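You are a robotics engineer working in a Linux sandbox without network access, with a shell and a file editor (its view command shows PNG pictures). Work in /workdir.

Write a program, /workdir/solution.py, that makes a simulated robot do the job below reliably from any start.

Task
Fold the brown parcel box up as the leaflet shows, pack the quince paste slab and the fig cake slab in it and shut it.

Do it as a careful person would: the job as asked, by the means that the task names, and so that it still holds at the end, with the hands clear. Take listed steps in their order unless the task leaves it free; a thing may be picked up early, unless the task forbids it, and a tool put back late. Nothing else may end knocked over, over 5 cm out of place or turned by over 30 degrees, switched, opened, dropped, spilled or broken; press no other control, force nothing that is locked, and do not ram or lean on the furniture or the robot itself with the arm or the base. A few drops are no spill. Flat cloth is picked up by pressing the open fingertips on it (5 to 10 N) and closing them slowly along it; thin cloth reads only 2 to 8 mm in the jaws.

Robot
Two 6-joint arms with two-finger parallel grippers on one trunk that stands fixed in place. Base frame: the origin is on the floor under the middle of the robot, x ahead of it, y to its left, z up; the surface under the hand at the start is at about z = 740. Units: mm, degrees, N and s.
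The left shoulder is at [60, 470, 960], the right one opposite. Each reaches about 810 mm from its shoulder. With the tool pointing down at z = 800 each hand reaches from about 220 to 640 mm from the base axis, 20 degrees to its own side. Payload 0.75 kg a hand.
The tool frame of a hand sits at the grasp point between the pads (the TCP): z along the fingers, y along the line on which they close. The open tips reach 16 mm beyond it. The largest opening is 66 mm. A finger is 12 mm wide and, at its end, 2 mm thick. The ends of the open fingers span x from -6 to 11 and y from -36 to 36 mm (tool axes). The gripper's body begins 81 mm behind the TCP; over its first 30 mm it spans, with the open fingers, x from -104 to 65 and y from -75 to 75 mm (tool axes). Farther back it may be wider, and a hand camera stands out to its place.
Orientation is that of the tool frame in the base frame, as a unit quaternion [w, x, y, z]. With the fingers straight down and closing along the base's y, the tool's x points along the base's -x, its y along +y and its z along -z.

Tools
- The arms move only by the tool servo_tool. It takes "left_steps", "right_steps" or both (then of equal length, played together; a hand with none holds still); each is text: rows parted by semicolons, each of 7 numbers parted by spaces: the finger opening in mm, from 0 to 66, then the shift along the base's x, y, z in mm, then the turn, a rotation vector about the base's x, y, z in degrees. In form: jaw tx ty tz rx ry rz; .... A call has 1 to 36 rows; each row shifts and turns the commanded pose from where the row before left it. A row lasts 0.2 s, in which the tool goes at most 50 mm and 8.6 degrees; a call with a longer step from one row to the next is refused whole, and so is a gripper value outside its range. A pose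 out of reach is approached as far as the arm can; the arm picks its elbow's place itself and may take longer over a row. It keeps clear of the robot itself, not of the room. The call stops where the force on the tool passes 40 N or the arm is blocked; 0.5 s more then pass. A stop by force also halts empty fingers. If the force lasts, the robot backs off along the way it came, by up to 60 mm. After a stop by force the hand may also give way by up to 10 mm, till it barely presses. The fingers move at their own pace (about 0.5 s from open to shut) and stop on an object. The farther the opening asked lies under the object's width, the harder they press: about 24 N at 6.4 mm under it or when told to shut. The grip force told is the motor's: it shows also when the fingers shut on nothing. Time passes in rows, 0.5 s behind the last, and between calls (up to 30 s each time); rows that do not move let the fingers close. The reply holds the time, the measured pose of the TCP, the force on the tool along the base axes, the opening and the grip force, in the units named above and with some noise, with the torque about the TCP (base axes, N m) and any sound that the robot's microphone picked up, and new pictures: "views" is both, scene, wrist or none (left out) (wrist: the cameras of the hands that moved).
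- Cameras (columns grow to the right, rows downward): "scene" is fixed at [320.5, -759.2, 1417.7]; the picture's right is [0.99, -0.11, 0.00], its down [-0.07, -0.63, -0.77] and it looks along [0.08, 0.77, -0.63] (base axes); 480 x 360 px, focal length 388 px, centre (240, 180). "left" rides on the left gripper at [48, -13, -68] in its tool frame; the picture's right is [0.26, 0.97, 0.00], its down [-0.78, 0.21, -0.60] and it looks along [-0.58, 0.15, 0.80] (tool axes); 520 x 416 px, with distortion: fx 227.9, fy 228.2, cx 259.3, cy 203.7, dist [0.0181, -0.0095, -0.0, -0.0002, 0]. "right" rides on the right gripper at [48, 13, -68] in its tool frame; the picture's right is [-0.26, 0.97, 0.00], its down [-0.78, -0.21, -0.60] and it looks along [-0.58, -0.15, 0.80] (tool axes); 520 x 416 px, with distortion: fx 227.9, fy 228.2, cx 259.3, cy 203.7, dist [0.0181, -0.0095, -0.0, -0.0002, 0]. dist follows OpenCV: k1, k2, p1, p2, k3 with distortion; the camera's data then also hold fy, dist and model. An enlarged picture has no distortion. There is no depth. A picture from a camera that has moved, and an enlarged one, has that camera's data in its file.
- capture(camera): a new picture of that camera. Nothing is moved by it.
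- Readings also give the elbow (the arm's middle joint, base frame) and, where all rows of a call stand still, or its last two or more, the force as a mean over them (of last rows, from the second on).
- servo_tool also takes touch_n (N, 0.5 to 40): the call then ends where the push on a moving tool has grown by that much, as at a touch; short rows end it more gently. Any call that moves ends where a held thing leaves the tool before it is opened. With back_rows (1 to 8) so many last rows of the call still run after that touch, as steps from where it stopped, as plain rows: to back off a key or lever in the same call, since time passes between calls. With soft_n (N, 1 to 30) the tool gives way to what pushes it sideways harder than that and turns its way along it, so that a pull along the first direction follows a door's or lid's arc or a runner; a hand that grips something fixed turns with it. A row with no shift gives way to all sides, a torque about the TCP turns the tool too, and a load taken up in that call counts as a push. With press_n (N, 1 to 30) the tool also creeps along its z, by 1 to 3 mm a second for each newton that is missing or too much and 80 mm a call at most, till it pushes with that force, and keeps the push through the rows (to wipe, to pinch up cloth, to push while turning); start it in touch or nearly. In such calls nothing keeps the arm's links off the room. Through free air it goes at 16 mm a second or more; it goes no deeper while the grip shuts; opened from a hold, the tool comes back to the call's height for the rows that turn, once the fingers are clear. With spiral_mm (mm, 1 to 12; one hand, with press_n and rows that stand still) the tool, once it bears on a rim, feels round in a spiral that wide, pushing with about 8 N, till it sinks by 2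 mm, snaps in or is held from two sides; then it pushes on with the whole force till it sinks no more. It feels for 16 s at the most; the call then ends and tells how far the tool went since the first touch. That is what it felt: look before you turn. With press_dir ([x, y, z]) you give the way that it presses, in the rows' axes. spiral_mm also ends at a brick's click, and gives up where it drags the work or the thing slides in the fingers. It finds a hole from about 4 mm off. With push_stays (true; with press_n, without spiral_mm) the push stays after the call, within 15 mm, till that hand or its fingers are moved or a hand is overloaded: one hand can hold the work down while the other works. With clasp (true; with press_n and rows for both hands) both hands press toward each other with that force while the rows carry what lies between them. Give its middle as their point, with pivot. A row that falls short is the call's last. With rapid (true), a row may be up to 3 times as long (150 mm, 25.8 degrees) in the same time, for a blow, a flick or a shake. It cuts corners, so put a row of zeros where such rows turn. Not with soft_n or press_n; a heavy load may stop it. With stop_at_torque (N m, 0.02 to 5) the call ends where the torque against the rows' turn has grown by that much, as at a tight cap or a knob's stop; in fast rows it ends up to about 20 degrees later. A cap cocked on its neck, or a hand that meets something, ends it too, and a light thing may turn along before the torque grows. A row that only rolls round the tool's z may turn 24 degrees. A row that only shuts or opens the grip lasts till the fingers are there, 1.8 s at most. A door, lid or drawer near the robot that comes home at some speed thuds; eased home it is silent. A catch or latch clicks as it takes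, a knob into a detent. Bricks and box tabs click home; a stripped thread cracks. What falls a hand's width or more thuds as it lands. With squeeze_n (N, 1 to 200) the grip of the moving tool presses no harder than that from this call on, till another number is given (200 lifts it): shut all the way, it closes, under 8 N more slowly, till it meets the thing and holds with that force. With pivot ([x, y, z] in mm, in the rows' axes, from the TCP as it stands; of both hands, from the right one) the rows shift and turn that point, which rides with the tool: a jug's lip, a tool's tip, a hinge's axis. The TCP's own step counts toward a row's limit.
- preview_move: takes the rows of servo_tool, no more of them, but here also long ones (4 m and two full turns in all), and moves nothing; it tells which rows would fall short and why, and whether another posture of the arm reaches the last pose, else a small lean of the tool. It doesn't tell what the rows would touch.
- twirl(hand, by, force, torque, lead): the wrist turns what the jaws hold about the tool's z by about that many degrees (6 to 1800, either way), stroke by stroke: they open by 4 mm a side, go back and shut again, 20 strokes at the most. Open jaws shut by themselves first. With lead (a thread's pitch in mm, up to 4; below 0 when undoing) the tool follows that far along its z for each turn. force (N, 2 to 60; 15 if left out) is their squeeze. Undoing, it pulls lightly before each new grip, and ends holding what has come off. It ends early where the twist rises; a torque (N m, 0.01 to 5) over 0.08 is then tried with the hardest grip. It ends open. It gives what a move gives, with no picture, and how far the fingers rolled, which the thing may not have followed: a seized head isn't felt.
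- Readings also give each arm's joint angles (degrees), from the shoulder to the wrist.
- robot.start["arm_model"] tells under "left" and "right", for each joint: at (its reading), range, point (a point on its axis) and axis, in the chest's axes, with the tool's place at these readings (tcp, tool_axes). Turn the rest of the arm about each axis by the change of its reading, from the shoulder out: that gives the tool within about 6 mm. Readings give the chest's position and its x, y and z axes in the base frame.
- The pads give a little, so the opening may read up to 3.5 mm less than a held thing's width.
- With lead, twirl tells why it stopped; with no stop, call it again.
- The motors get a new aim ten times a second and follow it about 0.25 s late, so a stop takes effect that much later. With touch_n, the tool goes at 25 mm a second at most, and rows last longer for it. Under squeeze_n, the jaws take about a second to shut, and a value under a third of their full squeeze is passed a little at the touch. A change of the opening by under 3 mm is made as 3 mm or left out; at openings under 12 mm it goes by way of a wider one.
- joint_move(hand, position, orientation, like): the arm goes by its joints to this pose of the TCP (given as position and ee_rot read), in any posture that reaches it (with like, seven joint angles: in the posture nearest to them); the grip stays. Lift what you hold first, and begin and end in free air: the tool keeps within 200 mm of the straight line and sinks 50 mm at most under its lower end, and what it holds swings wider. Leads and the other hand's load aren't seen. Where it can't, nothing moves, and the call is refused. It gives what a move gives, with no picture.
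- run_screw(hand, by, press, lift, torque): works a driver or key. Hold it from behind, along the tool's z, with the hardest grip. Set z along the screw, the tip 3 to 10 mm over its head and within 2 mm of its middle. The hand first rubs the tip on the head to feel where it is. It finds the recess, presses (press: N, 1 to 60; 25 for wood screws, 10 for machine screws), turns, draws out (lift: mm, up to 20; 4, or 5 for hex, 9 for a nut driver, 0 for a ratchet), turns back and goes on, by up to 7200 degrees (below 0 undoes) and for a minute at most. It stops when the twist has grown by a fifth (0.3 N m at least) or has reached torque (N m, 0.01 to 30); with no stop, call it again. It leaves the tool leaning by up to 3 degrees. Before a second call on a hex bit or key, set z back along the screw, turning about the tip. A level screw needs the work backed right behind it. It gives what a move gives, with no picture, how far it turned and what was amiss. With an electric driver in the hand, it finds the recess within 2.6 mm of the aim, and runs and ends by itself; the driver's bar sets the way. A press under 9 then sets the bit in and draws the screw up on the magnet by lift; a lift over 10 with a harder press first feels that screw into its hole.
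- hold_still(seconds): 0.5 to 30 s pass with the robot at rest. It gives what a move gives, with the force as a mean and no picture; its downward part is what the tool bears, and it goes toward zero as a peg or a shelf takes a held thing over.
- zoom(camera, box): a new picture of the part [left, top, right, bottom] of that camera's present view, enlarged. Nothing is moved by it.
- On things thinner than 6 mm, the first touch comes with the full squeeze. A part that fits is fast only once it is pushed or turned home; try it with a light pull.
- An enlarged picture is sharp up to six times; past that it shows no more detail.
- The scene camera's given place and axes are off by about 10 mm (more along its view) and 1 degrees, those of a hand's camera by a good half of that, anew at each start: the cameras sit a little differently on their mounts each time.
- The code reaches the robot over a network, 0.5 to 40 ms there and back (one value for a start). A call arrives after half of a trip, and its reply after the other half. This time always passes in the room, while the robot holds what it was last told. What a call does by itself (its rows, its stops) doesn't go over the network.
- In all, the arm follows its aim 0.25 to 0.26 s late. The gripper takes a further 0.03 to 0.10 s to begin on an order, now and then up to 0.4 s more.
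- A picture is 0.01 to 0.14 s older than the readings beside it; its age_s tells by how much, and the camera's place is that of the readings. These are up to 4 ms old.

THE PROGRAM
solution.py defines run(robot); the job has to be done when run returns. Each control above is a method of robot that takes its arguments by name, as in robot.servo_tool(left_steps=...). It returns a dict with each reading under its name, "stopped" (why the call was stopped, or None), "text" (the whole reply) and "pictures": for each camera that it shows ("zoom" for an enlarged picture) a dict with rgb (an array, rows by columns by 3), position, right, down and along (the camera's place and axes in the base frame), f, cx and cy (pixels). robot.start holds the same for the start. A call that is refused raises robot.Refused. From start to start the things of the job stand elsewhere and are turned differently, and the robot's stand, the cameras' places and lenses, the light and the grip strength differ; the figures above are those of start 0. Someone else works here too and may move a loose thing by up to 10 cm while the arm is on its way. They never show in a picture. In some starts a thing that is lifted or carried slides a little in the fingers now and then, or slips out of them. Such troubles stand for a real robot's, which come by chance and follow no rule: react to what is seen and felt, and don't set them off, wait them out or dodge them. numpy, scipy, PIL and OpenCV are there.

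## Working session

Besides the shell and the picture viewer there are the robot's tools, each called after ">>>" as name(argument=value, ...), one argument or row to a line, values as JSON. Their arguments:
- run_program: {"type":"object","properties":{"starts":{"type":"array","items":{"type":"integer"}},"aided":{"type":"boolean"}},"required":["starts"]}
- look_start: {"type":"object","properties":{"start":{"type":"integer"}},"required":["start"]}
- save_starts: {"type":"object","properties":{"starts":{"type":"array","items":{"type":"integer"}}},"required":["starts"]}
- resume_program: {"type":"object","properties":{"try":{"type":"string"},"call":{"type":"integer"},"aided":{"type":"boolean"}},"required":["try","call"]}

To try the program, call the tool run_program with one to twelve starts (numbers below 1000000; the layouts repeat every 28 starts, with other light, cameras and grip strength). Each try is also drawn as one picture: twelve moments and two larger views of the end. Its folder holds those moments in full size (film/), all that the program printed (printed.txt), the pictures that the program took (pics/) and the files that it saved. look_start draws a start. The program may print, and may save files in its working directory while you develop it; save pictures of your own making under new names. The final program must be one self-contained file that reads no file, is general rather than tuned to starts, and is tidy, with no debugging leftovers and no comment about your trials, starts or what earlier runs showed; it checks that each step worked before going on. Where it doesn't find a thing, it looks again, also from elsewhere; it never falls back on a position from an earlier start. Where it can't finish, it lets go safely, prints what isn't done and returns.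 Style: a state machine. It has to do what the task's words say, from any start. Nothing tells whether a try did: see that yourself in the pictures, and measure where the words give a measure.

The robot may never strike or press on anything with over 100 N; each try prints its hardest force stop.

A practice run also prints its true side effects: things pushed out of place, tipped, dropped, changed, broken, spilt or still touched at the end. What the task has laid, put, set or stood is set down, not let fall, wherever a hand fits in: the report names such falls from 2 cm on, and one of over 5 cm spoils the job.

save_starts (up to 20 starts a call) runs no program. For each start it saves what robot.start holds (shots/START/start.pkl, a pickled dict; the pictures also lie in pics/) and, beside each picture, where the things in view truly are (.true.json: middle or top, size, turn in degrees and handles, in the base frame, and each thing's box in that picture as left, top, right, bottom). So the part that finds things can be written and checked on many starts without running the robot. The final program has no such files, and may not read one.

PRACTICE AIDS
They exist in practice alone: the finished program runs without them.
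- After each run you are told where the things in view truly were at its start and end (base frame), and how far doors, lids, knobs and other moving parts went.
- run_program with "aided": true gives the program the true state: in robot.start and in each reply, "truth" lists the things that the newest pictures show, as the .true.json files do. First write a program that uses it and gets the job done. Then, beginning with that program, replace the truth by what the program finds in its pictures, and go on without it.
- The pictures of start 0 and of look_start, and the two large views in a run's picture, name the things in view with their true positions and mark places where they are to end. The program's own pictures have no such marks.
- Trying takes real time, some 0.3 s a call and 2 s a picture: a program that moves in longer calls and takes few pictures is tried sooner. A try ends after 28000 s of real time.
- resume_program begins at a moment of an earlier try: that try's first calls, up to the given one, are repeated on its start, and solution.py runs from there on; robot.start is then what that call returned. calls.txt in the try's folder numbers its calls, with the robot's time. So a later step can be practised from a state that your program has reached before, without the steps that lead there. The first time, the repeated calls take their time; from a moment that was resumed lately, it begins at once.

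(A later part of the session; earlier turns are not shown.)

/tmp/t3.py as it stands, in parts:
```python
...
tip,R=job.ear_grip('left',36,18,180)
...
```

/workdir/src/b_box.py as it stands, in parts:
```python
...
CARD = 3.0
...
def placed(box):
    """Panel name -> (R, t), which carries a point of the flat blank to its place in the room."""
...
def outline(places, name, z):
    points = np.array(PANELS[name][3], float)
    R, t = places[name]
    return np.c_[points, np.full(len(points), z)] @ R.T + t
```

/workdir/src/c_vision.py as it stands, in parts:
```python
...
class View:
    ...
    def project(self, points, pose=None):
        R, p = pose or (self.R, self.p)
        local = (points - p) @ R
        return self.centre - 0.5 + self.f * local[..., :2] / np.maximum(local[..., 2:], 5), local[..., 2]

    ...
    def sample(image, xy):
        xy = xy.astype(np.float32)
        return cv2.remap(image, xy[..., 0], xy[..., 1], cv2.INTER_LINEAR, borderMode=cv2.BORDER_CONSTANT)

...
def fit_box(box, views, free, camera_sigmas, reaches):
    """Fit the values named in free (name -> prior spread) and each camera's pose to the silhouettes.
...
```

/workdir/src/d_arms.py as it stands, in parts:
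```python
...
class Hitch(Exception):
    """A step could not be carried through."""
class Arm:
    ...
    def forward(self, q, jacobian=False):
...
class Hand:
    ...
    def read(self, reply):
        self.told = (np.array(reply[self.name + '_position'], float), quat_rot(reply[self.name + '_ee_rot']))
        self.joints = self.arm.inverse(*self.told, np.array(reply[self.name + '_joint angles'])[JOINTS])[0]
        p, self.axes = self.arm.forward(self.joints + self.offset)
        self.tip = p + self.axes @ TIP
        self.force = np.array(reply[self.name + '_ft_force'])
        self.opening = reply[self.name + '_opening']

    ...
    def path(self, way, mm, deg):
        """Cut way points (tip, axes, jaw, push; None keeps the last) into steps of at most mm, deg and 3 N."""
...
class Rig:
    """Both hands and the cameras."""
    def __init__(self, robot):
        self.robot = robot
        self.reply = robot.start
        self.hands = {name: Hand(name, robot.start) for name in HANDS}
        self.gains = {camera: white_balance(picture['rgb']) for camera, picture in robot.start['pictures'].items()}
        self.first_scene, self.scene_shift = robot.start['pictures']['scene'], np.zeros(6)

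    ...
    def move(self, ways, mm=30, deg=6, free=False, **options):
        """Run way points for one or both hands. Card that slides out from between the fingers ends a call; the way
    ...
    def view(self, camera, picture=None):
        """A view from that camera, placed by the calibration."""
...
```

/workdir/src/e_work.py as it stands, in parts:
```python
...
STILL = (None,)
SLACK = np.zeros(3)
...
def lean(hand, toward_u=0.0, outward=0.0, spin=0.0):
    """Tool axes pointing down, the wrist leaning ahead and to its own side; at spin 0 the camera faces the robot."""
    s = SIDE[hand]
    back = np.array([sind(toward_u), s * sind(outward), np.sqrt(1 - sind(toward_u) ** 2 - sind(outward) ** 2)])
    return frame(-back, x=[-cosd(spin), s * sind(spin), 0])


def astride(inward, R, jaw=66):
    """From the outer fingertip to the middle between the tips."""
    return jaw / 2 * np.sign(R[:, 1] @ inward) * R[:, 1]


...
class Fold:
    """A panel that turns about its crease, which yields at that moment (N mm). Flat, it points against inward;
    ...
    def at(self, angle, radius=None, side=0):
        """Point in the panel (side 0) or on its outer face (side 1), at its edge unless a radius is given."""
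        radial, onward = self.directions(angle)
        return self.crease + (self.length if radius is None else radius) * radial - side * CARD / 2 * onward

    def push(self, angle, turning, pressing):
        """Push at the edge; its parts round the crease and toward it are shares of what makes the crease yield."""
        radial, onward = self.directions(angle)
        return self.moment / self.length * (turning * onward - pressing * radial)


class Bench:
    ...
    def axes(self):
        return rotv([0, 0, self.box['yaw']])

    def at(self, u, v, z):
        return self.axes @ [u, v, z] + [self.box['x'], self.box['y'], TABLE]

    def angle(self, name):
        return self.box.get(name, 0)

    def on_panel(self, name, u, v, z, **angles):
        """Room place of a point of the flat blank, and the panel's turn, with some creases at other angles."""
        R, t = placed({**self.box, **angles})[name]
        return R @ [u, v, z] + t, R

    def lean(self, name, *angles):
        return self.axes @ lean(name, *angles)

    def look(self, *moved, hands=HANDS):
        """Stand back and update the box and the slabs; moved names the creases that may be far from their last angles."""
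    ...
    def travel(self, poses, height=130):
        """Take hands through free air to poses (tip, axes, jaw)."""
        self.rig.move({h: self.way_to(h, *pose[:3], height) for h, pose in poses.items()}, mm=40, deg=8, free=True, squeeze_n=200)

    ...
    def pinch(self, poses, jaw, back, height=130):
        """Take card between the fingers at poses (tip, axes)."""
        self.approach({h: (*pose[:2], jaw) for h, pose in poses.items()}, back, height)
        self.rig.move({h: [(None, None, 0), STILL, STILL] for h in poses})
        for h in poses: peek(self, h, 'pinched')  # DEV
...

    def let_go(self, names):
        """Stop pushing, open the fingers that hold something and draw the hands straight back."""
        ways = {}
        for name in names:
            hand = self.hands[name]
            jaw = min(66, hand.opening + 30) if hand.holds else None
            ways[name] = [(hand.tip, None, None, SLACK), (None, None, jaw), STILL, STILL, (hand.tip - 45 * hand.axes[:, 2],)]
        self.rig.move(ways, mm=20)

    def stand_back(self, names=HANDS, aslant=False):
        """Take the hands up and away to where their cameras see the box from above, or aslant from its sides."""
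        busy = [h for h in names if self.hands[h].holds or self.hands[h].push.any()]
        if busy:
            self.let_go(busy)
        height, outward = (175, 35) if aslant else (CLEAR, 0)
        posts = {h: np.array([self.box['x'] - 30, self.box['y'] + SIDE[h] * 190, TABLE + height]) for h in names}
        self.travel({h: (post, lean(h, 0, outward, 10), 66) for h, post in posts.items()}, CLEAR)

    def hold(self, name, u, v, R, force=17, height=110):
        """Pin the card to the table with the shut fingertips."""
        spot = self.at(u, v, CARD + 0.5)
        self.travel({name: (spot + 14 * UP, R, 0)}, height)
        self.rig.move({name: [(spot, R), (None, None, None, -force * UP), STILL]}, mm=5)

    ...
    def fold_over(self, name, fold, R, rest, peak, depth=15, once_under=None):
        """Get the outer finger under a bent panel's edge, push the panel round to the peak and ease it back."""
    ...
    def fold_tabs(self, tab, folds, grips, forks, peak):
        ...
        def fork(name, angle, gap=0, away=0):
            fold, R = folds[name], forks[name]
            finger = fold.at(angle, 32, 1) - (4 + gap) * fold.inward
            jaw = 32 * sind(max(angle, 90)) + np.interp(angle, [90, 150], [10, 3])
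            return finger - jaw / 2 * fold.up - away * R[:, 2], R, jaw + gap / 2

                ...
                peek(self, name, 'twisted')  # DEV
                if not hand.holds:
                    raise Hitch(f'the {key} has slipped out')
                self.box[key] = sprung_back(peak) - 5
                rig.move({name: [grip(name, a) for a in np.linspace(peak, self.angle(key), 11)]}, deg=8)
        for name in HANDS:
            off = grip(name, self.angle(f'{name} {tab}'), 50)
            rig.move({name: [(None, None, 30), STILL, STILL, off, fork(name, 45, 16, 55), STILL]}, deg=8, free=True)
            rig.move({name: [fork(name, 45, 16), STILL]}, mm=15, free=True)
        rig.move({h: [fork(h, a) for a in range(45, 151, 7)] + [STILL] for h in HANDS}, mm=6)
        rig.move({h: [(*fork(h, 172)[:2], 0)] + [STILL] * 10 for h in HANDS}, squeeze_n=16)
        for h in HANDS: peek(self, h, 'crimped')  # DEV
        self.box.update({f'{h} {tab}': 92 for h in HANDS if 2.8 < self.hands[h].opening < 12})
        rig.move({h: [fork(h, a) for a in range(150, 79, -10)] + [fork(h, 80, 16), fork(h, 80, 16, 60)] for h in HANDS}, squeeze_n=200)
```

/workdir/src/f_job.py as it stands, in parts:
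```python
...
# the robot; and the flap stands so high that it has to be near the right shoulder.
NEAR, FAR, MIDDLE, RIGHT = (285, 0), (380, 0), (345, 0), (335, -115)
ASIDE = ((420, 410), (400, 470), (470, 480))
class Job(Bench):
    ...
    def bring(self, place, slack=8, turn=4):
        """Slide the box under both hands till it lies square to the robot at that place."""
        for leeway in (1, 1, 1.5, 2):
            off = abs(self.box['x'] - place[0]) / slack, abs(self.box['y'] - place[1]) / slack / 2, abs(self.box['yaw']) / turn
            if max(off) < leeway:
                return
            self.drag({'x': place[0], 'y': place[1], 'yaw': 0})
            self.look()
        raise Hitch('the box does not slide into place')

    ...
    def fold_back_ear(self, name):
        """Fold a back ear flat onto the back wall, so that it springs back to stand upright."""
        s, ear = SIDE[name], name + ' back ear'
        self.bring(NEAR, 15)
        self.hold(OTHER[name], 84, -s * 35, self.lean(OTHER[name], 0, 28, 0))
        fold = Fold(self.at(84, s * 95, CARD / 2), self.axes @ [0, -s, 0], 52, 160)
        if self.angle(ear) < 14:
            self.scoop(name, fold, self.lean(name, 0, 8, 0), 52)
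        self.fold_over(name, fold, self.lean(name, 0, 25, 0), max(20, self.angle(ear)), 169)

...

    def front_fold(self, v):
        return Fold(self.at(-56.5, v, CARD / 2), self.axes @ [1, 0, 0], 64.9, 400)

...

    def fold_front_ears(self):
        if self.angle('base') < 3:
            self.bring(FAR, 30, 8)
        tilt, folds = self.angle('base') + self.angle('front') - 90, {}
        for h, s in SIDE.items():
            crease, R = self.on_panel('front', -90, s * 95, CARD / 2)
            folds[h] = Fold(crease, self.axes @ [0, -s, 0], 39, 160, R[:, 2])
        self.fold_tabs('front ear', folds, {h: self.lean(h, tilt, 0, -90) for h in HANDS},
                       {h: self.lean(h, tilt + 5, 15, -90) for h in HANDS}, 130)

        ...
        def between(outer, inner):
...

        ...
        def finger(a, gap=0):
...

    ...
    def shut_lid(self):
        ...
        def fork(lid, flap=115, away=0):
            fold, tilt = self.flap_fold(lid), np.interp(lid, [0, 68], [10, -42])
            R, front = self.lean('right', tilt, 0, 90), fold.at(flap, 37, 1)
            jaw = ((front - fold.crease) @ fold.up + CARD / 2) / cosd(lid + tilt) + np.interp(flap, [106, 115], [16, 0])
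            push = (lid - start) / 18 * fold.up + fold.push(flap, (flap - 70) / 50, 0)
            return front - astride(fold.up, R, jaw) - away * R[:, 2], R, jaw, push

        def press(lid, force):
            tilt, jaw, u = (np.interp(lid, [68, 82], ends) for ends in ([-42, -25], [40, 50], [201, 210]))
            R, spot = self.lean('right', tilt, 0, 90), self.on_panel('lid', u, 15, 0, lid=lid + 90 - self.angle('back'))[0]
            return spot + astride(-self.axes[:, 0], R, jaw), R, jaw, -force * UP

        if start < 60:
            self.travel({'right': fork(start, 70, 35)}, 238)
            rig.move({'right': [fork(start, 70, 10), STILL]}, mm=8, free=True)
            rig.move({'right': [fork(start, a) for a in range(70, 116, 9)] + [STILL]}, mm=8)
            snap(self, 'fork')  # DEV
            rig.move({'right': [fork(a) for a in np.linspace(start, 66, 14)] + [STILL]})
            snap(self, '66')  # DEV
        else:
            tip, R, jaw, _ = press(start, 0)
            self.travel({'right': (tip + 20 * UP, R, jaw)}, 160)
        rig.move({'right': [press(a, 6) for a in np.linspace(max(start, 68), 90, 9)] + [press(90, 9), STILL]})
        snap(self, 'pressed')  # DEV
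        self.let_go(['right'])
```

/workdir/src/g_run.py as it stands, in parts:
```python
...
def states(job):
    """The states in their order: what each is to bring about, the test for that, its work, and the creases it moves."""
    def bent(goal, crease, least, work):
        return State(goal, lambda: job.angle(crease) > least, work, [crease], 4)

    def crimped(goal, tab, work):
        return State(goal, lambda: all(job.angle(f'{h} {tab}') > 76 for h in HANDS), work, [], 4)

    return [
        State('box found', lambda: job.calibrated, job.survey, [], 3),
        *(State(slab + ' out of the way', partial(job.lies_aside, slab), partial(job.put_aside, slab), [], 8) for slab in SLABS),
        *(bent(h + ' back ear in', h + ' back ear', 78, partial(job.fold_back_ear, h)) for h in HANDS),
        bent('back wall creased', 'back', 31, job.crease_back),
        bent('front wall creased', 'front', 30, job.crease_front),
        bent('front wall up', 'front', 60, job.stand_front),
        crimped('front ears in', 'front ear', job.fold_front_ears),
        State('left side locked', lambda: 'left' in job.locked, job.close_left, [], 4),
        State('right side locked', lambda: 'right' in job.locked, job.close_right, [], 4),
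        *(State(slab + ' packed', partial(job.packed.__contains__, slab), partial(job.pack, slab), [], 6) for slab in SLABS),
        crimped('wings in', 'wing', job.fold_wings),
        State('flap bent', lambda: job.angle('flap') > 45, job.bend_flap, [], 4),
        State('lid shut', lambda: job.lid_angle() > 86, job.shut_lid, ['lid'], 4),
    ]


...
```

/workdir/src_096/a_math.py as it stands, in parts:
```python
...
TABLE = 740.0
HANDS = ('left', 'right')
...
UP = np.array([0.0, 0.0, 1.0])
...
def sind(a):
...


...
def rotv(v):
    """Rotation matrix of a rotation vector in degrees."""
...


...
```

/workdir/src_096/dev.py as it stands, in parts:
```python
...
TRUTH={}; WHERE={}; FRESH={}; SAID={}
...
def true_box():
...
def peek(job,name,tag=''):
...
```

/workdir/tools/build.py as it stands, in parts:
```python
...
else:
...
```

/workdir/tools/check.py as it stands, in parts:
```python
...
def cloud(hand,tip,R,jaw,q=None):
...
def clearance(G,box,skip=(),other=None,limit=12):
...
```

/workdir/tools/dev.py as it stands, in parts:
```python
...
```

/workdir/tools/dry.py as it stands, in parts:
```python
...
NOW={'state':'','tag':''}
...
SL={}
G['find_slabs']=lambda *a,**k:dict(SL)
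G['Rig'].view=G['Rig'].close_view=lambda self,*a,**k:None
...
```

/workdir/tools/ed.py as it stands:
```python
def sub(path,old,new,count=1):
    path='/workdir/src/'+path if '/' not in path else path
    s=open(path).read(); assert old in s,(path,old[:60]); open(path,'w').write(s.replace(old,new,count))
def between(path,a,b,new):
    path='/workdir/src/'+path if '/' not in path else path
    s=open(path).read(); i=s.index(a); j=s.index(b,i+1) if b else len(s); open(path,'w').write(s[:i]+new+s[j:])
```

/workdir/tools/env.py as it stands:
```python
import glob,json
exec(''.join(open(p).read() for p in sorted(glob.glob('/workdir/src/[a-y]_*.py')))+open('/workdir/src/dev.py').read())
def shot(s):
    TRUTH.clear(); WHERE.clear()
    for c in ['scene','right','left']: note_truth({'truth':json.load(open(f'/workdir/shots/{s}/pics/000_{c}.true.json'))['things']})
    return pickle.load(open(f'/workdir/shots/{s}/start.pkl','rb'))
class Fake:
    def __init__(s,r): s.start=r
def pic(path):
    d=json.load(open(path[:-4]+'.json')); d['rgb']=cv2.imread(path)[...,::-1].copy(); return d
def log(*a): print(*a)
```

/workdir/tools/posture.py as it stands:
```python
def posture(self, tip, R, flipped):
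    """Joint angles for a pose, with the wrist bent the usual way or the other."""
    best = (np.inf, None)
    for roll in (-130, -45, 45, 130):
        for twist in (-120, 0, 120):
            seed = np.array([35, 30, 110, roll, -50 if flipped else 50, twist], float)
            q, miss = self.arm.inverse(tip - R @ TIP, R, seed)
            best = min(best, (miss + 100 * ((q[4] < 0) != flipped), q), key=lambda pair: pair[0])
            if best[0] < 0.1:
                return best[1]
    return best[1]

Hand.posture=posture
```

View /workdir/v/b.png

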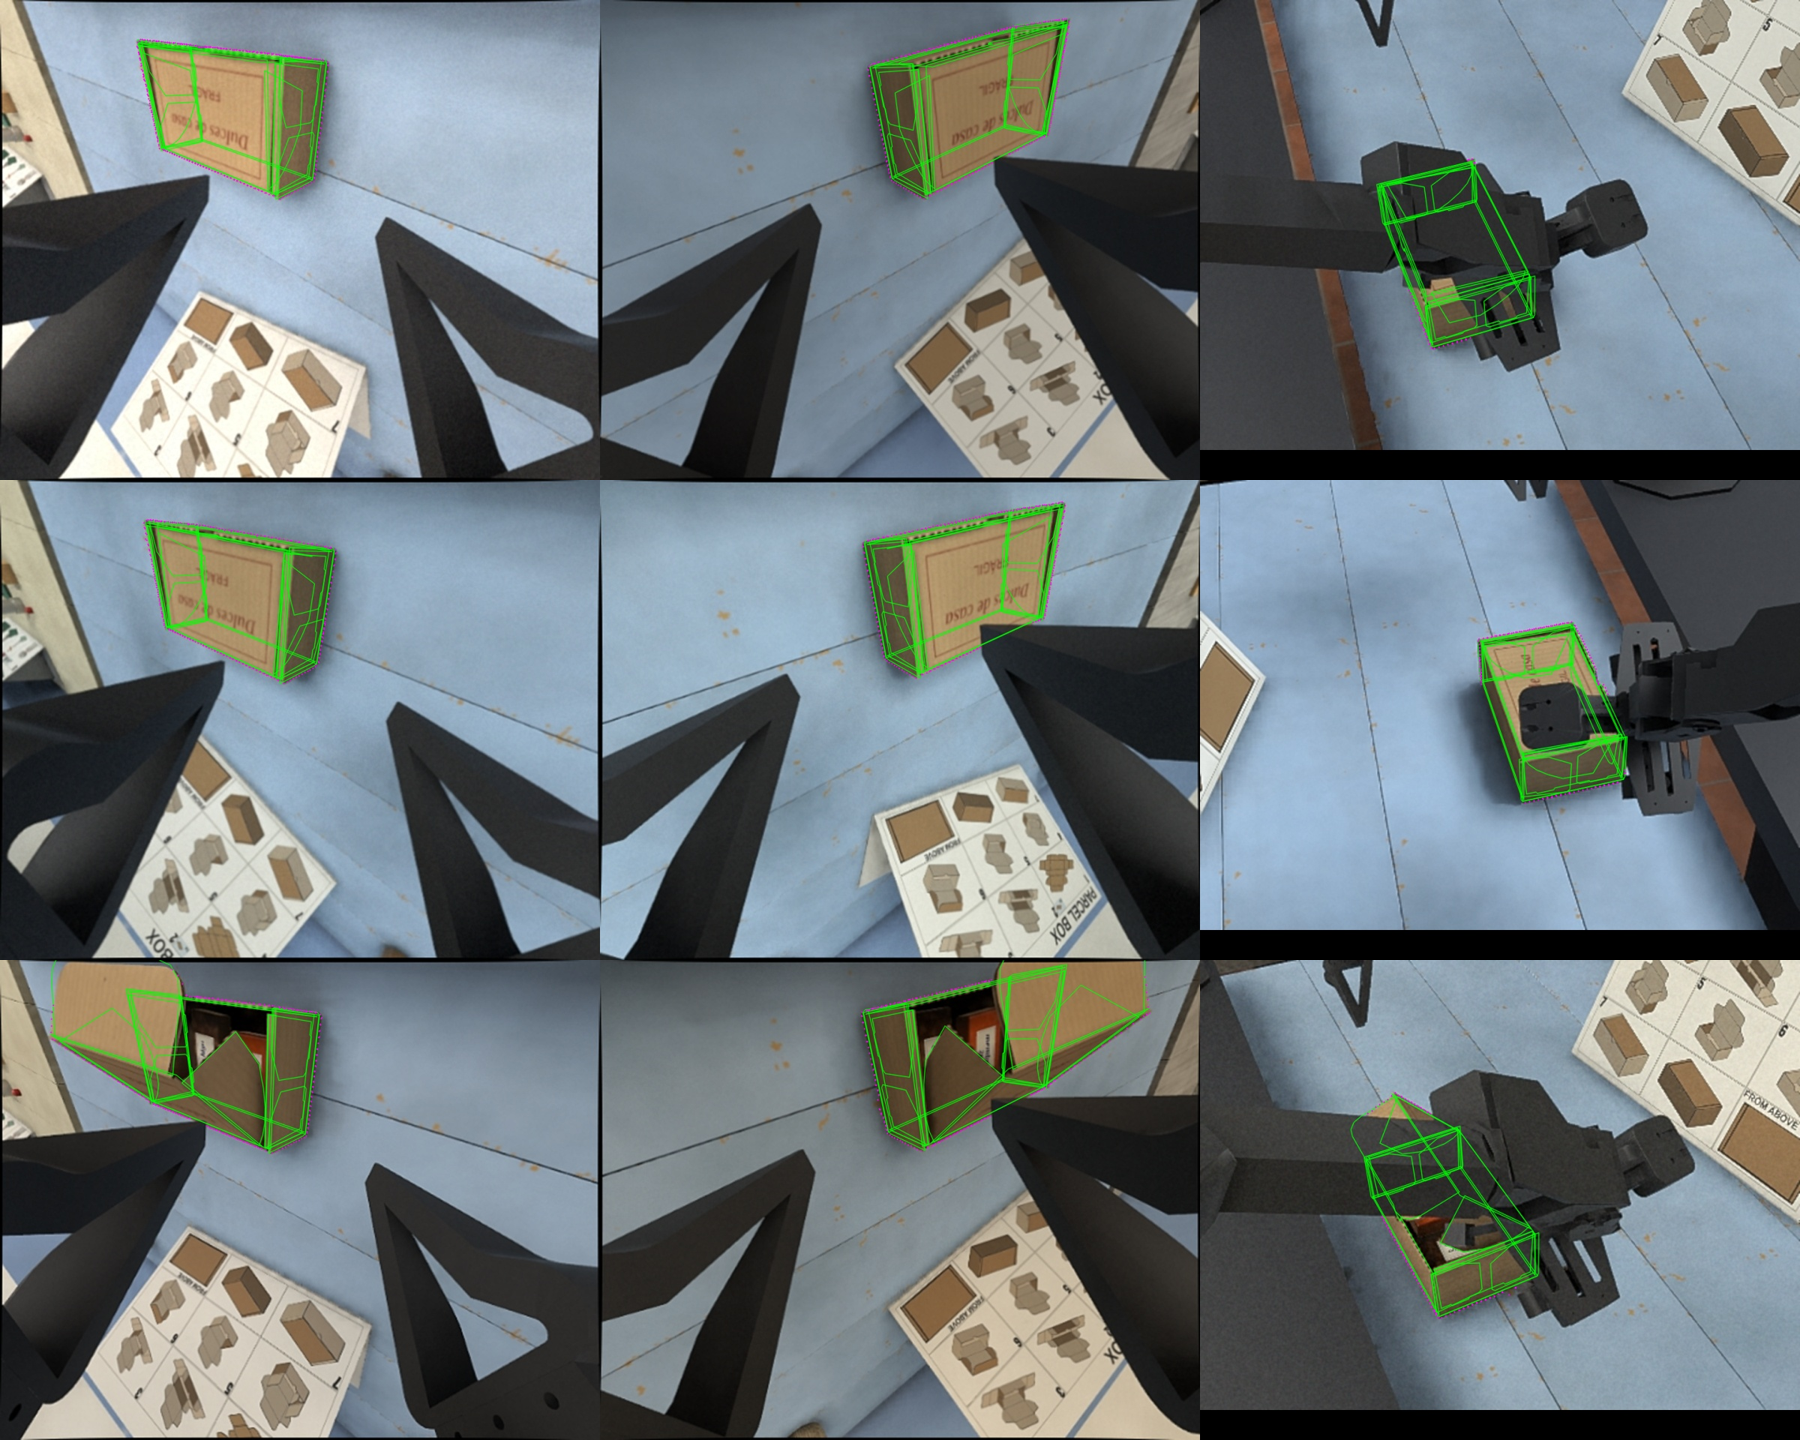

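```bash
cd /workdir && cat > /tmp/e.py <<'EOF'
exec(open('tools/ed.py').read())
V,D,E,F,G='src/c_vision.py','src/d_arms.py','src/e_work.py','src/f_job.py','src/g_run.py'
between(E,"""            rig.move({name: [fork(name, 45, 16), STILL]}""","""        for h in HANDS: peek(self, h, 'crimped')""","""            rig.move({name: [fork(name, 45, 16), STILL]}, mm=15, free=True)
            rig.move({name: [fork(name, a) for a in range(45, 165, 7)] + [STILL]}, mm=6)
            peek(self, name, 'pushed')  # DEV
        rig.move({h: [(*fork(h, 172)[:2], 0), STILL, STILL] for h in HANDS}, squeeze_n=16)
""")
sub(E,"jaw = 32 * sind(max(angle, 90)) + np.interp(angle, [90, 150], [10, 3])","jaw = 32 * sind(max(angle, 90)) + np.interp(angle, [90, 150], [10, 3.3])")
sub(E,"spot = self.at(u, v, CARD + 0.5)","spot = self.at(u, v, CARD + 0.5 + 5 * abs(R[2, 0]))")
between(F,"    def front_fold(","    def fold_front_ears",'''    def tip(self, angle):
        """Rock the box on its back crease, onto its floor (angle 0) or onto its back wall, with one finger."""
        panel, u = ('back', 108) if angle else ('base', 5)
        way = [self.on_panel(panel, u, 0, CARD + 1, base=a)[0] for a in np.linspace(self.angle('base'), angle, 8)]
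        R = self.lean('right', 0, 5, 0)
        self.travel({'right': (way[0] + 15 * UP, R, 0)}, 190)
        self.rig.move({'right': [(spot, R) for spot in way] + [STILL]}, mm=5)
        self.box['base'] = angle
        self.look()

    def crease_front(self):
        """Rock the box back, so that the front wall sticks up into the air. Pinch the wall there, bring the floor down
        by it and turn it upright against the table."""
        if self.angle('base') < 20:
            self.bring(NEAR, 20, 8)
            self.tip(self.angle('back'))
        tipped, start = self.angle('base'), self.angle('front')
        if tipped < 20:
            raise Hitch('the box has not stayed on its back wall')

        def grip(base, front, play=0):
            spot, _ = self.on_panel('front', -86, 26, CARD / 2, base=base, front=front)
            return spot, self.lean('left', max(-35, base + front + play - 90), 10, 90), None, -play / 2.5 * UP

        self.pinch({'left': grip(tipped, start)}, 46, 50, 170)
        place, way = np.array([self.box[key] for key in ('x', 'y', 'yaw')]), []
        for part in np.linspace(0, 1, 13)[1:]:
            self.box.update(zip(('x', 'y', 'yaw'), place + part * (np.r_[FAR, 0] - place)))
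            way.append(grip((1 - part) * tipped, start + part * (55 - start), 8 * part))
        self.rig.move({'left': way + [grip(0, a, 12) for a in range(60, 101, 5)] + [STILL]})
        peek(self, 'left', 'turned')  # DEV
        self.rig.move({'left': [grip(0, a, (a - 45) / 5) for a in range(95, 59, -5)] + [(None, None, 66), STILL, STILL]})
        peek(self, 'left', 'eased')  # DEV

    def stand_front(self):
        """Fold the front wall down over the floor, so far that it springs back to stand nearly upright."""
        self.bring(FAR, 18)
        self.hold('right', 33, -17, self.lean('right', 7, 20, -90), 18, 140)
        fold = Fold(self.at(-56.5, 35, CARD / 2), self.axes[:, 0], 64.9, 400)
        self.fold_over('left', fold, self.lean('left', -12, 22, 90), self.angle('front'), 146)

''')
sub(F,'''        if self.angle('base') < 3:
            self.bring(FAR, 30, 8)
        tilt, folds = self.angle('base') + self.angle('front') - 90, {}''','''        self.bring(FAR, 30, 8)
        tilt, folds = max(-17, self.angle('front') - 90), {}''')
sub(F,'''        for leeway in (1, 1, 1.5, 2):
''','''        for leeway in (1, 1, 1.5, 2):
            if self.angle('base') > 3:
                self.tip(0)
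''')
between(F,"        def press(lid, force):","        if start < 60:",'''        def press(lid, force):
            tilt, jaw = np.interp(lid, [70, 86], [-42, 2]), np.interp(lid, [70, 76], [42, 66])
            R, spot = self.lean('right', tilt, 0, 90), self.on_panel('lid', 201, 15, 0, lid=lid + 90 - self.angle('back'))[0]
            return spot + astride(-self.axes[:, 0], R, jaw), R, jaw, -force * UP

''')
sub(F,"""            push = (lid - start) / 18 * fold.up + fold.push(flap, (flap - 70) / 50, 0)
            return front - astride(fold.up, R, jaw) - away * R[:, 2], R, jaw, push
""","""            return front - astride(fold.up, R, jaw) - away * R[:, 2], R, jaw, (70 - flap) / 7 * UP
""")
sub(F,"""np.linspace(max(start, 68), 90, 9)] + [press(90, 9), STILL]})
""","""np.linspace(max(start, 68), 90, 12)] + [press(90, 9), STILL]})
        self.box.update(lid=180 - self.angle('back') - max(0, self.hands['right'].tip[2] - TABLE - 68) / 1.4, flap=90)
""")
sub(G,"h + ' back ear', 78,","h + ' back ear', 68,")
sub(G,"[crease], 4)","[crease], 6)")
EOF
python3 /tmp/e.py && python3 tools/build.py MAXTRY=3 && timeout 500 python3 tools/dry.py 3; cat tools/check.py
```

```text
  front wall creased after  : REACH right [393.   -3.9 990. ] 5.6 [ 53.  60.   2.   3. 114.  54.]
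  front wall creased after eased : REACH right [213.5  26.9 990. ] 3.9 [ 56.  66.   6.  56. 126. 144.]
  front wall up after  : REACH right [348.6 -26.1 930. ] 5.0 [ 47.  65.   8.  27. 123.  94.]
  front wall up after  : REACH right [361.6 -45.  890.3] 5.4 [ 53.  70.   2.   4. 126.  56.]
  front wall up after  : REACH right [385.   0. 744.] 170.1 [ 54.  70.   2.   5. 126.  59.]
  front wall up after  : REACH right [385.   -3.9 822.4] 106.4 [ 54.  70.   2.   4. 126.  57.]
  front wall up after  : SINGULAR right [378.  -41.1 990. ] 0.0 [52. 37. 45.  3. 95. 50.]
The box is folded, packed and shut.
3 4340 rows 288 calls
exec(open('/workdir/tools/env.py').read())
exec(open('/workdir/tools/posture.py').read())
def _box(x,y,z,st=6):
    g=[np.linspace(a,b,max(2,int(abs(b-a)/st)+1)) for a,b in (x,y,z)]
    P=np.stack(np.meshgrid(*g,indexing='ij'),-1); m=np.ones(P.shape[:3],bool); m[1:-1,1:-1,1:-1]=False
    return P[m]
def _finger():
    out=[]
    for z in np.r_[np.arange(0,30,2),np.arange(30,89,4)]:
        x0=np.interp(z,[0,65,73,74,88],[-1.5,-27.5,-27,-20,-20]); x1=np.interp(z,[0,50,62,73,74,88],[8.5,19,27.5,27,20,20])
        y0=np.interp(z,[0,72,88],[0,6.3,7]); y1=np.interp(z,[0,49,70,88],[1.2,23,26.5,26.5])
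        out.append(_box((x0,x1),(y0,y1),(-z,-z),2 if z<30 else 4))
    return np.unique(np.vstack(out),axis=0)
FINGER=_finger()
def gripper(name,jaw):
    s=SIDE[name]
    parts={'f+':FINGER+[0,jaw/2,0],'f-':FINGER*[1,-1,1]-[0,jaw/2,0],'rail':_box((-19,19),(-76,76),(-113,-88)),'cam':_box((19,69),(-s*36,s*10),(-112,-78)),
           'block':np.vstack([_box((-115,-65),(-25,25),(-152,-110)),_box((-65,-39),(-20,20),(-150,-128))]),'body':_box((-39,30),(-35,35),(-235,-103),10)}
    return {k:v-[3.5,0,0] for k,v in parts.items()}
def poly_sd(P,poly):
    a=np.array(poly,float); b=np.roll(a,-1,0); d=b-a
    t=np.clip(((P[:,None]-a)*d).sum(-1)/(d*d).sum(-1),0,1); dist=np.linalg.norm(P[:,None]-a-t[...,None]*d,axis=-1).min(1)
    cr=((a[:,1]>P[:,None,1])!=(b[:,1]>P[:,None,1]))&(P[:,None,0]<a[:,0]+(P[:,None,1]-a[:,1])*d[:,0]/np.where(d[:,1]==0,1e-9,d[:,1]))
    return np.where(cr.sum(1)%2==1,-dist,dist)
def links(hand,q):
    arm=hand.arm; R,t=np.eye(3),np.zeros(3); pts=[]
    for axis,point,turn in zip(arm.axes,arm.points,q-arm.at):
        pts.append(R@point+t); Q=rotv(axis*turn); R,t=R@Q,R@(point-Q@point)+t
    return pts
def cloud(hand,tip,R,jaw,q=None):
    G={k:v@R.T+tip for k,v in gripper(hand.name,jaw).items()}
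    if q is not None:
        p=links(hand,q); a=unit(p[4]-p[2]); e1=unit(np.cross(a,[0.1,0.2,1])); e2=np.cross(a,e1)
        G['arm']=np.array([p[2]+(p[4]-p[2])*t+35*(cosd(k)*e1+sind(k)*e2) for t in np.linspace(0,1.1,23) for k in range(0,360,30)])
    return G
def clearance(G,box,skip=(),other=None,limit=12):
    places=placed(box); out={}
    for k,P in G.items():
        out[k,'table']=P[:,2].min()-TABLE
        d=np.c_[P[:,0]-180,P[:,2]-833,773-P[:,2]]; out[k,'platform']=(np.linalg.norm(np.maximum(d,0),axis=1)+np.minimum(d.max(1),0)).min()
        for n in NAMES:
            if n in skip: continue
            R,t=places[n]; L=(P-t)@R; dz=np.abs(L[:,2]-1.5)-1.5; near=dz<limit
            if near.any():
                sd=poly_sd(L[near,:2],PANELS[n][3]); d=np.c_[sd,dz[near]]; v=np.linalg.norm(np.maximum(d,0),axis=1)+np.minimum(d.max(1),0)
                if v.min()<0.5:
                    ins=sd<0; v=np.minimum(v.min(),0)
                    if k[0]!='f' or 1:
                        cross=(np.abs(L[near,2]-1.5)<3)&ins
                        if cross.any() and (L[near,2][ins]>3).any() and (L[near,2][ins]<0).any(): v=min(v,sd[cross].min())
                out[k,n]=float(np.min(v))
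        if other is not None:
            from scipy.spatial import cKDTree
            out[k,'other']=cKDTree(np.vstack(list(other.values()))).query(P)[0].min()
    return ' '.join(f"{a}/{short(b)}:{v:.0f}" for (a,b),v in sorted(out.items(),key=lambda kv:kv[1]) if v<limit)
def fake_rig():
    return Rig(Fake(shot(0)))
def goto(hand,tip,R,jaw=None):
    hand.rows(hand.path([(tip,R,jaw)],30,6)); return hand.q
from scipy.spatial import cKDTree
def box_cloud(box,skip=(),step=5):
    places=placed(box); out=[]
    for n in NAMES:
        if n in skip: continue
        poly=np.array(PANELS[n][3],float); lo,hi=poly.min(0),poly.max(0)
        g=np.stack(np.meshgrid(*[np.linspace(a,b,int((b-a)/step)+2) for a,b in zip(lo,hi)]),-1).reshape(-1,2)
        g=g[poly_sd(g,poly)<0.1]; R,t=places[n]; out.append(np.c_[g,np.full(len(g),1.5)]@R.T+t)
    P=np.vstack(out); return P[P[:,2]>TABLE+5]
def hand_cloud(hand,tip,R,jaw):
    return np.vstack(list(cloud(hand,tip,R,jaw,hand.posture(tip,R,False)).values()))
def platform_gap(P):
    d=np.c_[P[:,0]-180,P[:,2]-833,773-P[:,2]]; return (np.linalg.norm(np.maximum(d,0),axis=1)+np.minimum(d.max(1),0)).min()
def best_holder(job,name,obstacles,us,vs,tus=(-20,-10,0,10),tilts=(0,10,20,30,40,50),spins=(-100,-90,-60,-30,0,30,60,90,120,150,180),top=6):
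    """obstacles: points in the room. Prints the best pose for each v."""
    tree=cKDTree(np.vstack(obstacles)); h=job.hands[name]; G=np.vstack([p[::2] for p in gripper(name,0).values()])
    for v in vs:
        out=[]
        for u in us:
            for tu in tus:
                for t in tilts:
                    for sp in spins:
                        P=G@job.lean(name,tu,t,sp).T+job.at(u,v,3)
                        out.append((min(tree.query(P,distance_upper_bound=40)[0].min(),platform_gap(P),40),u,tu,t,sp))
        out.sort(key=lambda r:-r[0]); n=0
        for c,u,tu,t,sp in out[:150]:
            tip,R=job.at(u,v,3),job.lean(name,tu,t,sp); q=h.posture(tip,R,False); p,Q=h.arm.forward(q)
            if np.linalg.norm(p+Q@TIP-tip)<0.5 and np.linalg.norm(log_rot(Q@R.T))<0.5 and q[4]>20 and abs(q[5])<165:
                print(f'v={v} clear {c:.0f} u={u} lean({tu},{t},{sp})',q.round(0)); n+=1
                if n>=top: break
```

```bash
cd /workdir && cat > /tmp/e.py <<'EOF'
exec(open('tools/ed.py').read())
F='src/f_job.py'
sub(F,"R = self.lean('right', 0, 5, 0)","R = self.lean('right', 0, 22, 0)")
sub(F,"self.on_panel(panel, u, 0, CARD + 1, base=a)","self.on_panel(panel, u, 0, CARD + 2, base=a)")
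sub(F,"""        peek(self, 'left', 'turned')  # DEV
""","""        self.box['base'] = 0
        peek(self, 'left', 'turned')  # DEV
""")
EOF
python3 /tmp/e.py && cat > tools/dryclear.py <<'EOF'
"""dry run with clearance of hands to platform, table and each other, and joint margins, by state"""
import sys,collections
sys.path.insert(0,'/workdir/tools'); import dry, numpy as np
C={}; exec(open('/workdir/tools/check.py').read(),C)
best=collections.OrderedDict(); cache={}
def hook(s):
    if s.rows%2: return
    P={}
    for n in s.arm:
        p,R=s.arm[n].forward(s.q[n]); j=int(s.r[n+'_opening']//6*6)
        if (n,j) not in cache: g=C['gripper'](n,j); cache[n,j]=(np.vstack([v[::3] for k,v in g.items() if k[0]!='f']),np.vstack([v[::5] for k,v in g.items() if k[0]=='f']))
        P[n]=[v@R.T+p+R@C['TIP'] for v in cache[n,j]]
    b=best.setdefault(dry.NOW['state'],{})
    def low(k,v):
        if v<b.get(k,(1e9,))[0]: b[k]=(round(float(v)),dry.NOW['tag'],s.calls)
    A={n:np.vstack(P[n]) for n in P}
    for n in P:
        low(n[0]+'plat',C['platform_gap'](A[n])); low(n[0]+'table',P[n][0][:,2].min()-740)
        low(n[0]+'J6',175-abs(s.q[n][5])); low(n[0]+'J5',s.q[n][4])
    low('other',C['cKDTree'](A['left']).query(A['right'],distance_upper_bound=60)[0].min().clip(0,60))
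dry.HOOK=hook
d=dry.Dry(sys.argv[1]); dry.G['run'](d)
for k,b in best.items():
    o={a:v for a,v in b.items() if v[0]<22}
    if o: print(k,o)
EOF
python3 tools/build.py MAXTRY=3 && timeout 550 python3 tools/dryclear.py 3
```

```text
The box is folded, packed and shut.
left back ear in {'lplat': (13, '', 23), 'rtable': (13, 'scooped', 36)}
right back ear in {'ltable': (13, 'scooped', 50)}
back wall creased {'lplat': (-4, 'pinched', 66), 'ltable': (16, 'pinched', 66), 'rplat': (-4, 'raised', 67), 'rtable': (16, 'raised', 67)}
front wall creased {'lplat': (-22, 'pinched', 78)}
front wall up {'lplat': (19, '', 85), 'lJ5': (19, '', 85), 'rtable': (17, '', 87)}
front ears in {'lJ6': (4, '', 93), 'lJ5': (17, 'twisted', 100), 'rJ6': (4, '', 93), 'rJ5': (17, 'pushed', 103)}
left side locked {'lJ6': (13, 'pinched', 135), 'rplat': (19, 'under', 119), 'rtable': (4, 'tilt 0', 140), 'rJ6': (21, 'pinched', 127), 'other': (10, 'under', 119)}
right side locked {'lplat': (20, 'peak', 155), 'rJ6': (12, 'peak', 158), 'other': (21, 'tilt 0', 164)}
quince paste slab packed {'lplat': (18, 'gripped', 171), 'ltable': (9, '', 270), 'rtable': (18, '', 271)}
fig cake slab packed {'rplat': (15, 'gripped', 183)}
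wings in {'other': (21, 'pushed', 204)}
flap bent {'ltable': (3, '', 212), 'rtable': (17, '', 208)}
lid shut {'ltable': (11, '', 249), 'rplat': (-1, '66', 256), 'rtable': (17, '', 249), 'other': (11, '', 252)}
```

```bash
cd /workdir && cat > /tmp/e.py <<'EOF'
exec(open('tools/ed.py').read())
F='src/f_job.py'
between(F,"        place, way = np.array([self.box[key]","        peek(self, 'left', 'eased')",'''        way = [grip((1 - part) * tipped, start + part * (100 - start), 12 * part) for part in np.linspace(0, 1, 19)[1:]]
        self.rig.move({'left': way + [STILL]})
        peek(self, 'left', 'turned')  # DEV
        self.box.update(x=FAR[0], y=FAR[1], yaw=0, base=0)
        self.rig.move({'left': [grip(0, a, (a - 45) / 5) for a in range(90, 59, -5)] + [(None, None, 66), STILL, STILL]}, mm=8)
''')
sub(F,"np.interp(lid, [70, 86], [-42, 2]), np.interp(lid, [70, 76], [42, 66])","np.interp(lid, [68, 84], [-42, 2]), np.interp(lid, [70, 78], [42, 66])")
sub(F,"(345, 0), (335, -115)","(345, 0), (342, -125)")
sub('tools/dry.py',"G['find_slabs']=lambda *a,**k:dict(SL)","G['find_slabs']=lambda *a,**k:{n:p for n,p in SL.items() if n not in NOW['job'].packed}")
EOF
python3 /tmp/e.py; python3 tools/build.py MAXTRY=3 && timeout 550 python3 tools/dryclear.py 3 | grep -E 'front wall|lid|flap|REACH'; python3 tools/summ.py 098 7 'flap bent' | cut -c1-150;  python3 tools/build.py runs/098_start3/state_121_front_wall_creased.pkl MAXTRY=2 "STOP='left side locked'"
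```

```text
front wall creased {'lplat': (-2, '', 76)}
front wall up {'lplat': (19, '', 85), 'lJ5': (19, '', 86), 'rtable': (17, '', 87)}
flap bent {'ltable': (1, '', 212), 'rtable': (17, '', 208)}
lid shut {'rplat': (9, 'fork', 225), 'other': (10, 'fork', 225)}
== #395 t=688 flap bent 1
   MOVED box [349 2 741] [334 -107 741] -90.0 0
   MOVED qui [357 39 753] [343 -72 753] 1.0 0
   MOVED fig [353 -34 753] [337 -144 753] -3.0 0
  look#402 690 x=337.4/334.0 y=-96.7/-97.0 yaw=0.6/1.0 lt=81.0/93.0~2 li=98.0/86.4~2 rt=81.0/90.4~2 ri=98.0/89.0~2
#409 pinched [-0.3 0.3 1 ] [9 9 2] [-2 -2 20] 1.8 T[334,-96,741 y1 t0] front=90 lfe=90 li=86 lt=95 lw=95 rt=90 rw=95
#412 level T[334,-96,741 y1 t0] flap=77 ri=89 l:e[-0.6 -0.3 -0.8]F[-1 -3 18] r:e[-2.2 0.9 8 ]F[0 4 4]
#414 round T[334,-96,741 y1 t0] flap=126 l:e[-0.5 -0.3 -0.8]F[-1 -1 19] r:e[0.2 -0.1 10.9]F[-2 -1 1]
  look#420 588 x=336.9/334.0 y=-89.0/-89.0 yaw=1.5/1.0 flap=62.0/64.4~2 lt=81.0/93.9~2 li=98.0/85.4~2 lfe=92.2~2 rt=81.0/90.4~2 ri=98.0/89.0~2 rw=91.9
```

```bash
cd /workdir && cat > /tmp/t.py <<'EOF'
exec(open('tools/check.py').read())
job=Job(Fake(shot(3))); job.box={'x':285,'y':0,'yaw':0,'back':37,'base':37,'left back ear':90,'right back ear':90}
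h=job.hands['left']
for tu in (-35,-30):
  for out in (0,10):
    for spin in (90,-90):
        spot,_=job.on_panel('front',-86,26,1.5); R=job.lean('left',tu,out,spin)
        print(tu,out,spin,spot,clearance(cloud(h,spot,R,46),job.box,limit=30),h.posture(spot,R,False).round(0))
EOF
python3 /tmp/t.py
```

```text
-35 0 90 [227.7  26.  827.3] f-/platform:-0 f-/front:14 f+/front:20 rail/platform:23 [ 84.  32.  95. -42.  58.  19.]
-35 0 -90 [227.7  26.  827.3] f+/platform:-0 f+/front:14 f-/front:20 rail/platform:23 [  84.   31.   97.  -43.   57. -160.]
-35 10 90 [227.7  26.  827.3] f-/platform:-3 f-/front:14 rail/platform:18 f+/front:20 cam/platform:26 f+/base:30 [ 84.  27. 105. -51.  45.  27.]
-35 10 -90 [227.7  26.  827.3] f+/platform:-3 f+/front:14 rail/platform:17 f-/front:20 f-/base:30 [  84.   26.  107.  -52.   44. -152.]
-30 0 90 [227.7  26.  827.3] f-/platform:1 f-/front:11 f+/front:20 f+/base:28 [ 82.  31.  94. -36.  57.  13.]
-30 0 -90 [227.7  26.  827.3] f+/platform:1 f+/front:11 f-/front:20 f-/base:28 [  82.   30.   96.  -37.   56. -166.]
-30 10 90 [227.7  26.  827.3] f-/platform:1 f-/front:11 f+/front:19 f+/base:28 rail/platform:28 [ 82.  26. 104. -44.  43.  20.]
-30 10 -90 [227.7  26.  827.3] f+/platform:0 f+/front:11 f-/front:19 rail/platform:27 f-/base:28 [  82.   25.  106.  -44.   42. -159.]
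```

```bash
cd /workdir && cat > /tmp/t.py <<'EOF'
exec(open('tools/env.py').read())
for s in range(28):
    shot(s); L=[t for n,t in TRUTH.items() if 'leaf' in n]
    if s==0: print(L)
    if not L: print(s,'-',end='; '); continue
    t=L[0]; c=np.array(t['centre'][:2]); R=rotv([0,0,t['yaw']])[:2,:2]; a,b=np.array(t['size'][:2])/2
    P=np.array([(i*a,j*b) for i in np.linspace(-1,1,41) for j in np.linspace(-1,1,41)])@R.T+c
    print(s,[int(P[np.abs(P[:,1]-Y)<72,0].min()) if (np.abs(P[:,1]-Y)<72).any() else 999 for Y in(-60,0,60)],end='; ')
EOF
python3 /tmp/t.py; ls tools
```

```text
[]
0 -; 1 -; 2 -; 3 -; 4 -; 5 -; 6 -; 7 -; 8 -; 9 -; 10 -; 11 -; 12 -; 13 -; 14 -; 15 -; 16 -; 17 -; 18 -; 19 -; 20 -; 21 -; 22 -; 23 -; 24 -; 25 -; 26 -; 27 -; build.py
check.py
dev.py
dry.py
dryclear.py
ed.py
env.py
fric.py
geom.py
last.sh
mosaic.py
pics.py
posture.py
sheet.py
summ.py
t.py
```

```bash
cd /workdir && cat > /tmp/t.py <<'EOF'
exec(open('tools/env.py').read())
ims=[]
X,Y=np.arange(720,440,-1.),np.arange(200,-200,-1.)
for s in (0,4,10,12,17,19):
    st=shot(s); rig=Rig(Fake(st)); v=rig.view('scene',st['pictures']['scene']); T=true_box(); box={k:T[k] for k in('x','y','yaw')}
    fit_box(box,[v],{},[(15,2)],(16,10,6,4,3))
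    g=np.stack(np.broadcast_arrays(X[:,None],Y[None,:],TABLE),-1); im=v.sample(v.rgb,v.project(g)[0]); im=np.clip(im*(190/np.percentile(im,80)),0,255).astype(np.uint8).copy()
    for x0,c in((285,(0,255,0)),(305,(255,0,0))):
        P=outline(placed({'x':x0,'y':0,'yaw':0}),'flap',0); cv2.polylines(im,[np.c_[200-P[:,1],720-P[:,0]].astype(np.int32)],True,c,1)
    cv2.putText(im,str(s),(5,20),0,.7,(255,255,0),2); ims.append(im)
cv2.imwrite('v/a.png',np.vstack([np.hstack(ims[:3]),np.hstack(ims[3:])])[...,::-1])
EOF
python3 /tmp/t.py
```

```text
(no output)
```

View /workdir/v/a.png

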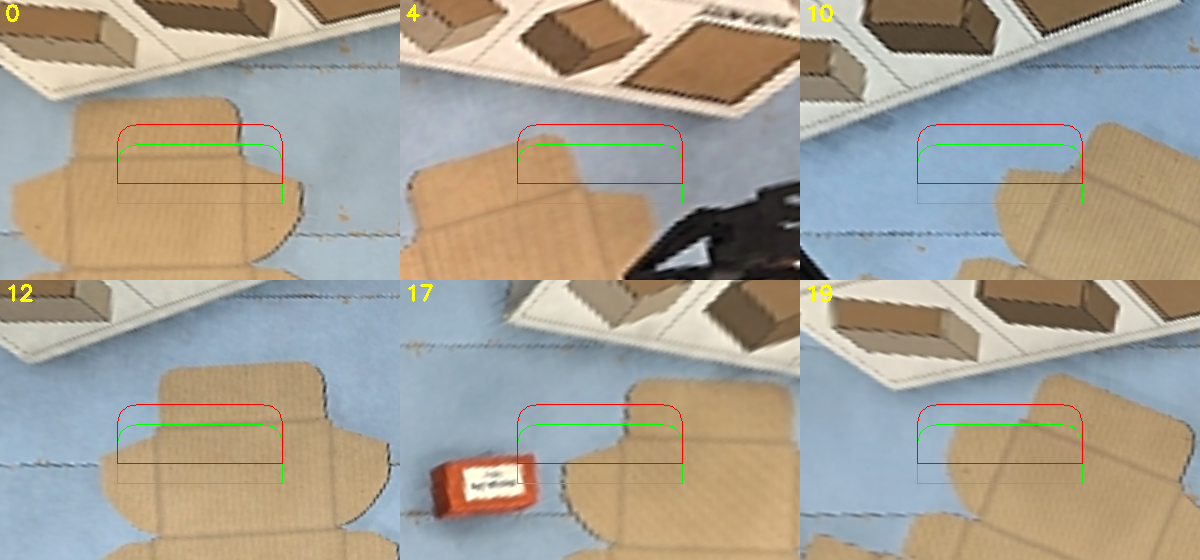

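```bash
cd /workdir && cat > /tmp/e.py <<'EOF'
exec(open('tools/ed.py').read())
F='src/f_job.py'; E='src/e_work.py'
sub(F,"= (285, 0), (380","= (305, 0), (380")
sub(F,"self.bring(NEAR, 15)","self.bring(NEAR, 12)")
sub(F,"self.bring(NEAR, 20, 8)","self.bring(np.add(NEAR, (4, 0)), 10, 6)")
sub(F,"play - 90), 10, 90)","play - 90), 4, 90)")
sub(F,"grip(tipped, start)}, 46, 50, 170)","grip(tipped, start)}, 38, 50, 170)")
between(E,"    def let_go(","    def stand_back(",'''    def let_go(self, names):
        """Stop pushing. Fingers that hold something open and draw straight back; others lift off."""
        ways = {}
        for name in names:
            hand = self.hands[name]
            jaw, off = (min(66, hand.opening + 30), -45 * hand.axes[:, 2]) if hand.holds else (None, 25 * UP)
            ways[name] = [(hand.tip, None, None, SLACK), (None, None, jaw), STILL, STILL, (hand.tip + off,)]
        self.rig.move(ways, mm=20)

''')
sub(F,"""        peek(self, 'left', 'eased')  # DEV
""","""        peek(self, 'left', 'eased')  # DEV
        spot, R, *_ = grip(0, 60)
        self.rig.move({'left': [(spot - 50 * R[:, 2], R, 66, SLACK)]}, mm=15)
""")
EOF
python3 /tmp/e.py; python3 tools/build.py MAXTRY=3 && timeout 550 python3 tools/dryclear.py 3 | grep -E 'back|front wall|REACH';  python3 tools/build.py runs/098_start3/state_121_front_wall_creased.pkl MAXTRY=2
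```

```text
left back ear in {'lplat': (13, '', 23), 'rtable': (12, 'peak', 37)}
right back ear in {'ltable': (11, '', 41)}
back wall creased {'lplat': (7, 'pinched', 66), 'ltable': (15, 'pinched', 66), 'rplat': (7, 'raised', 67), 'rtable': (15, 'pinched', 66)}
front wall creased {'lplat': (6, 'turned', 79)}
front wall up {'lplat': (19, '', 85), 'lJ5': (19, '', 86), 'rtable': (17, '', 87)}
```

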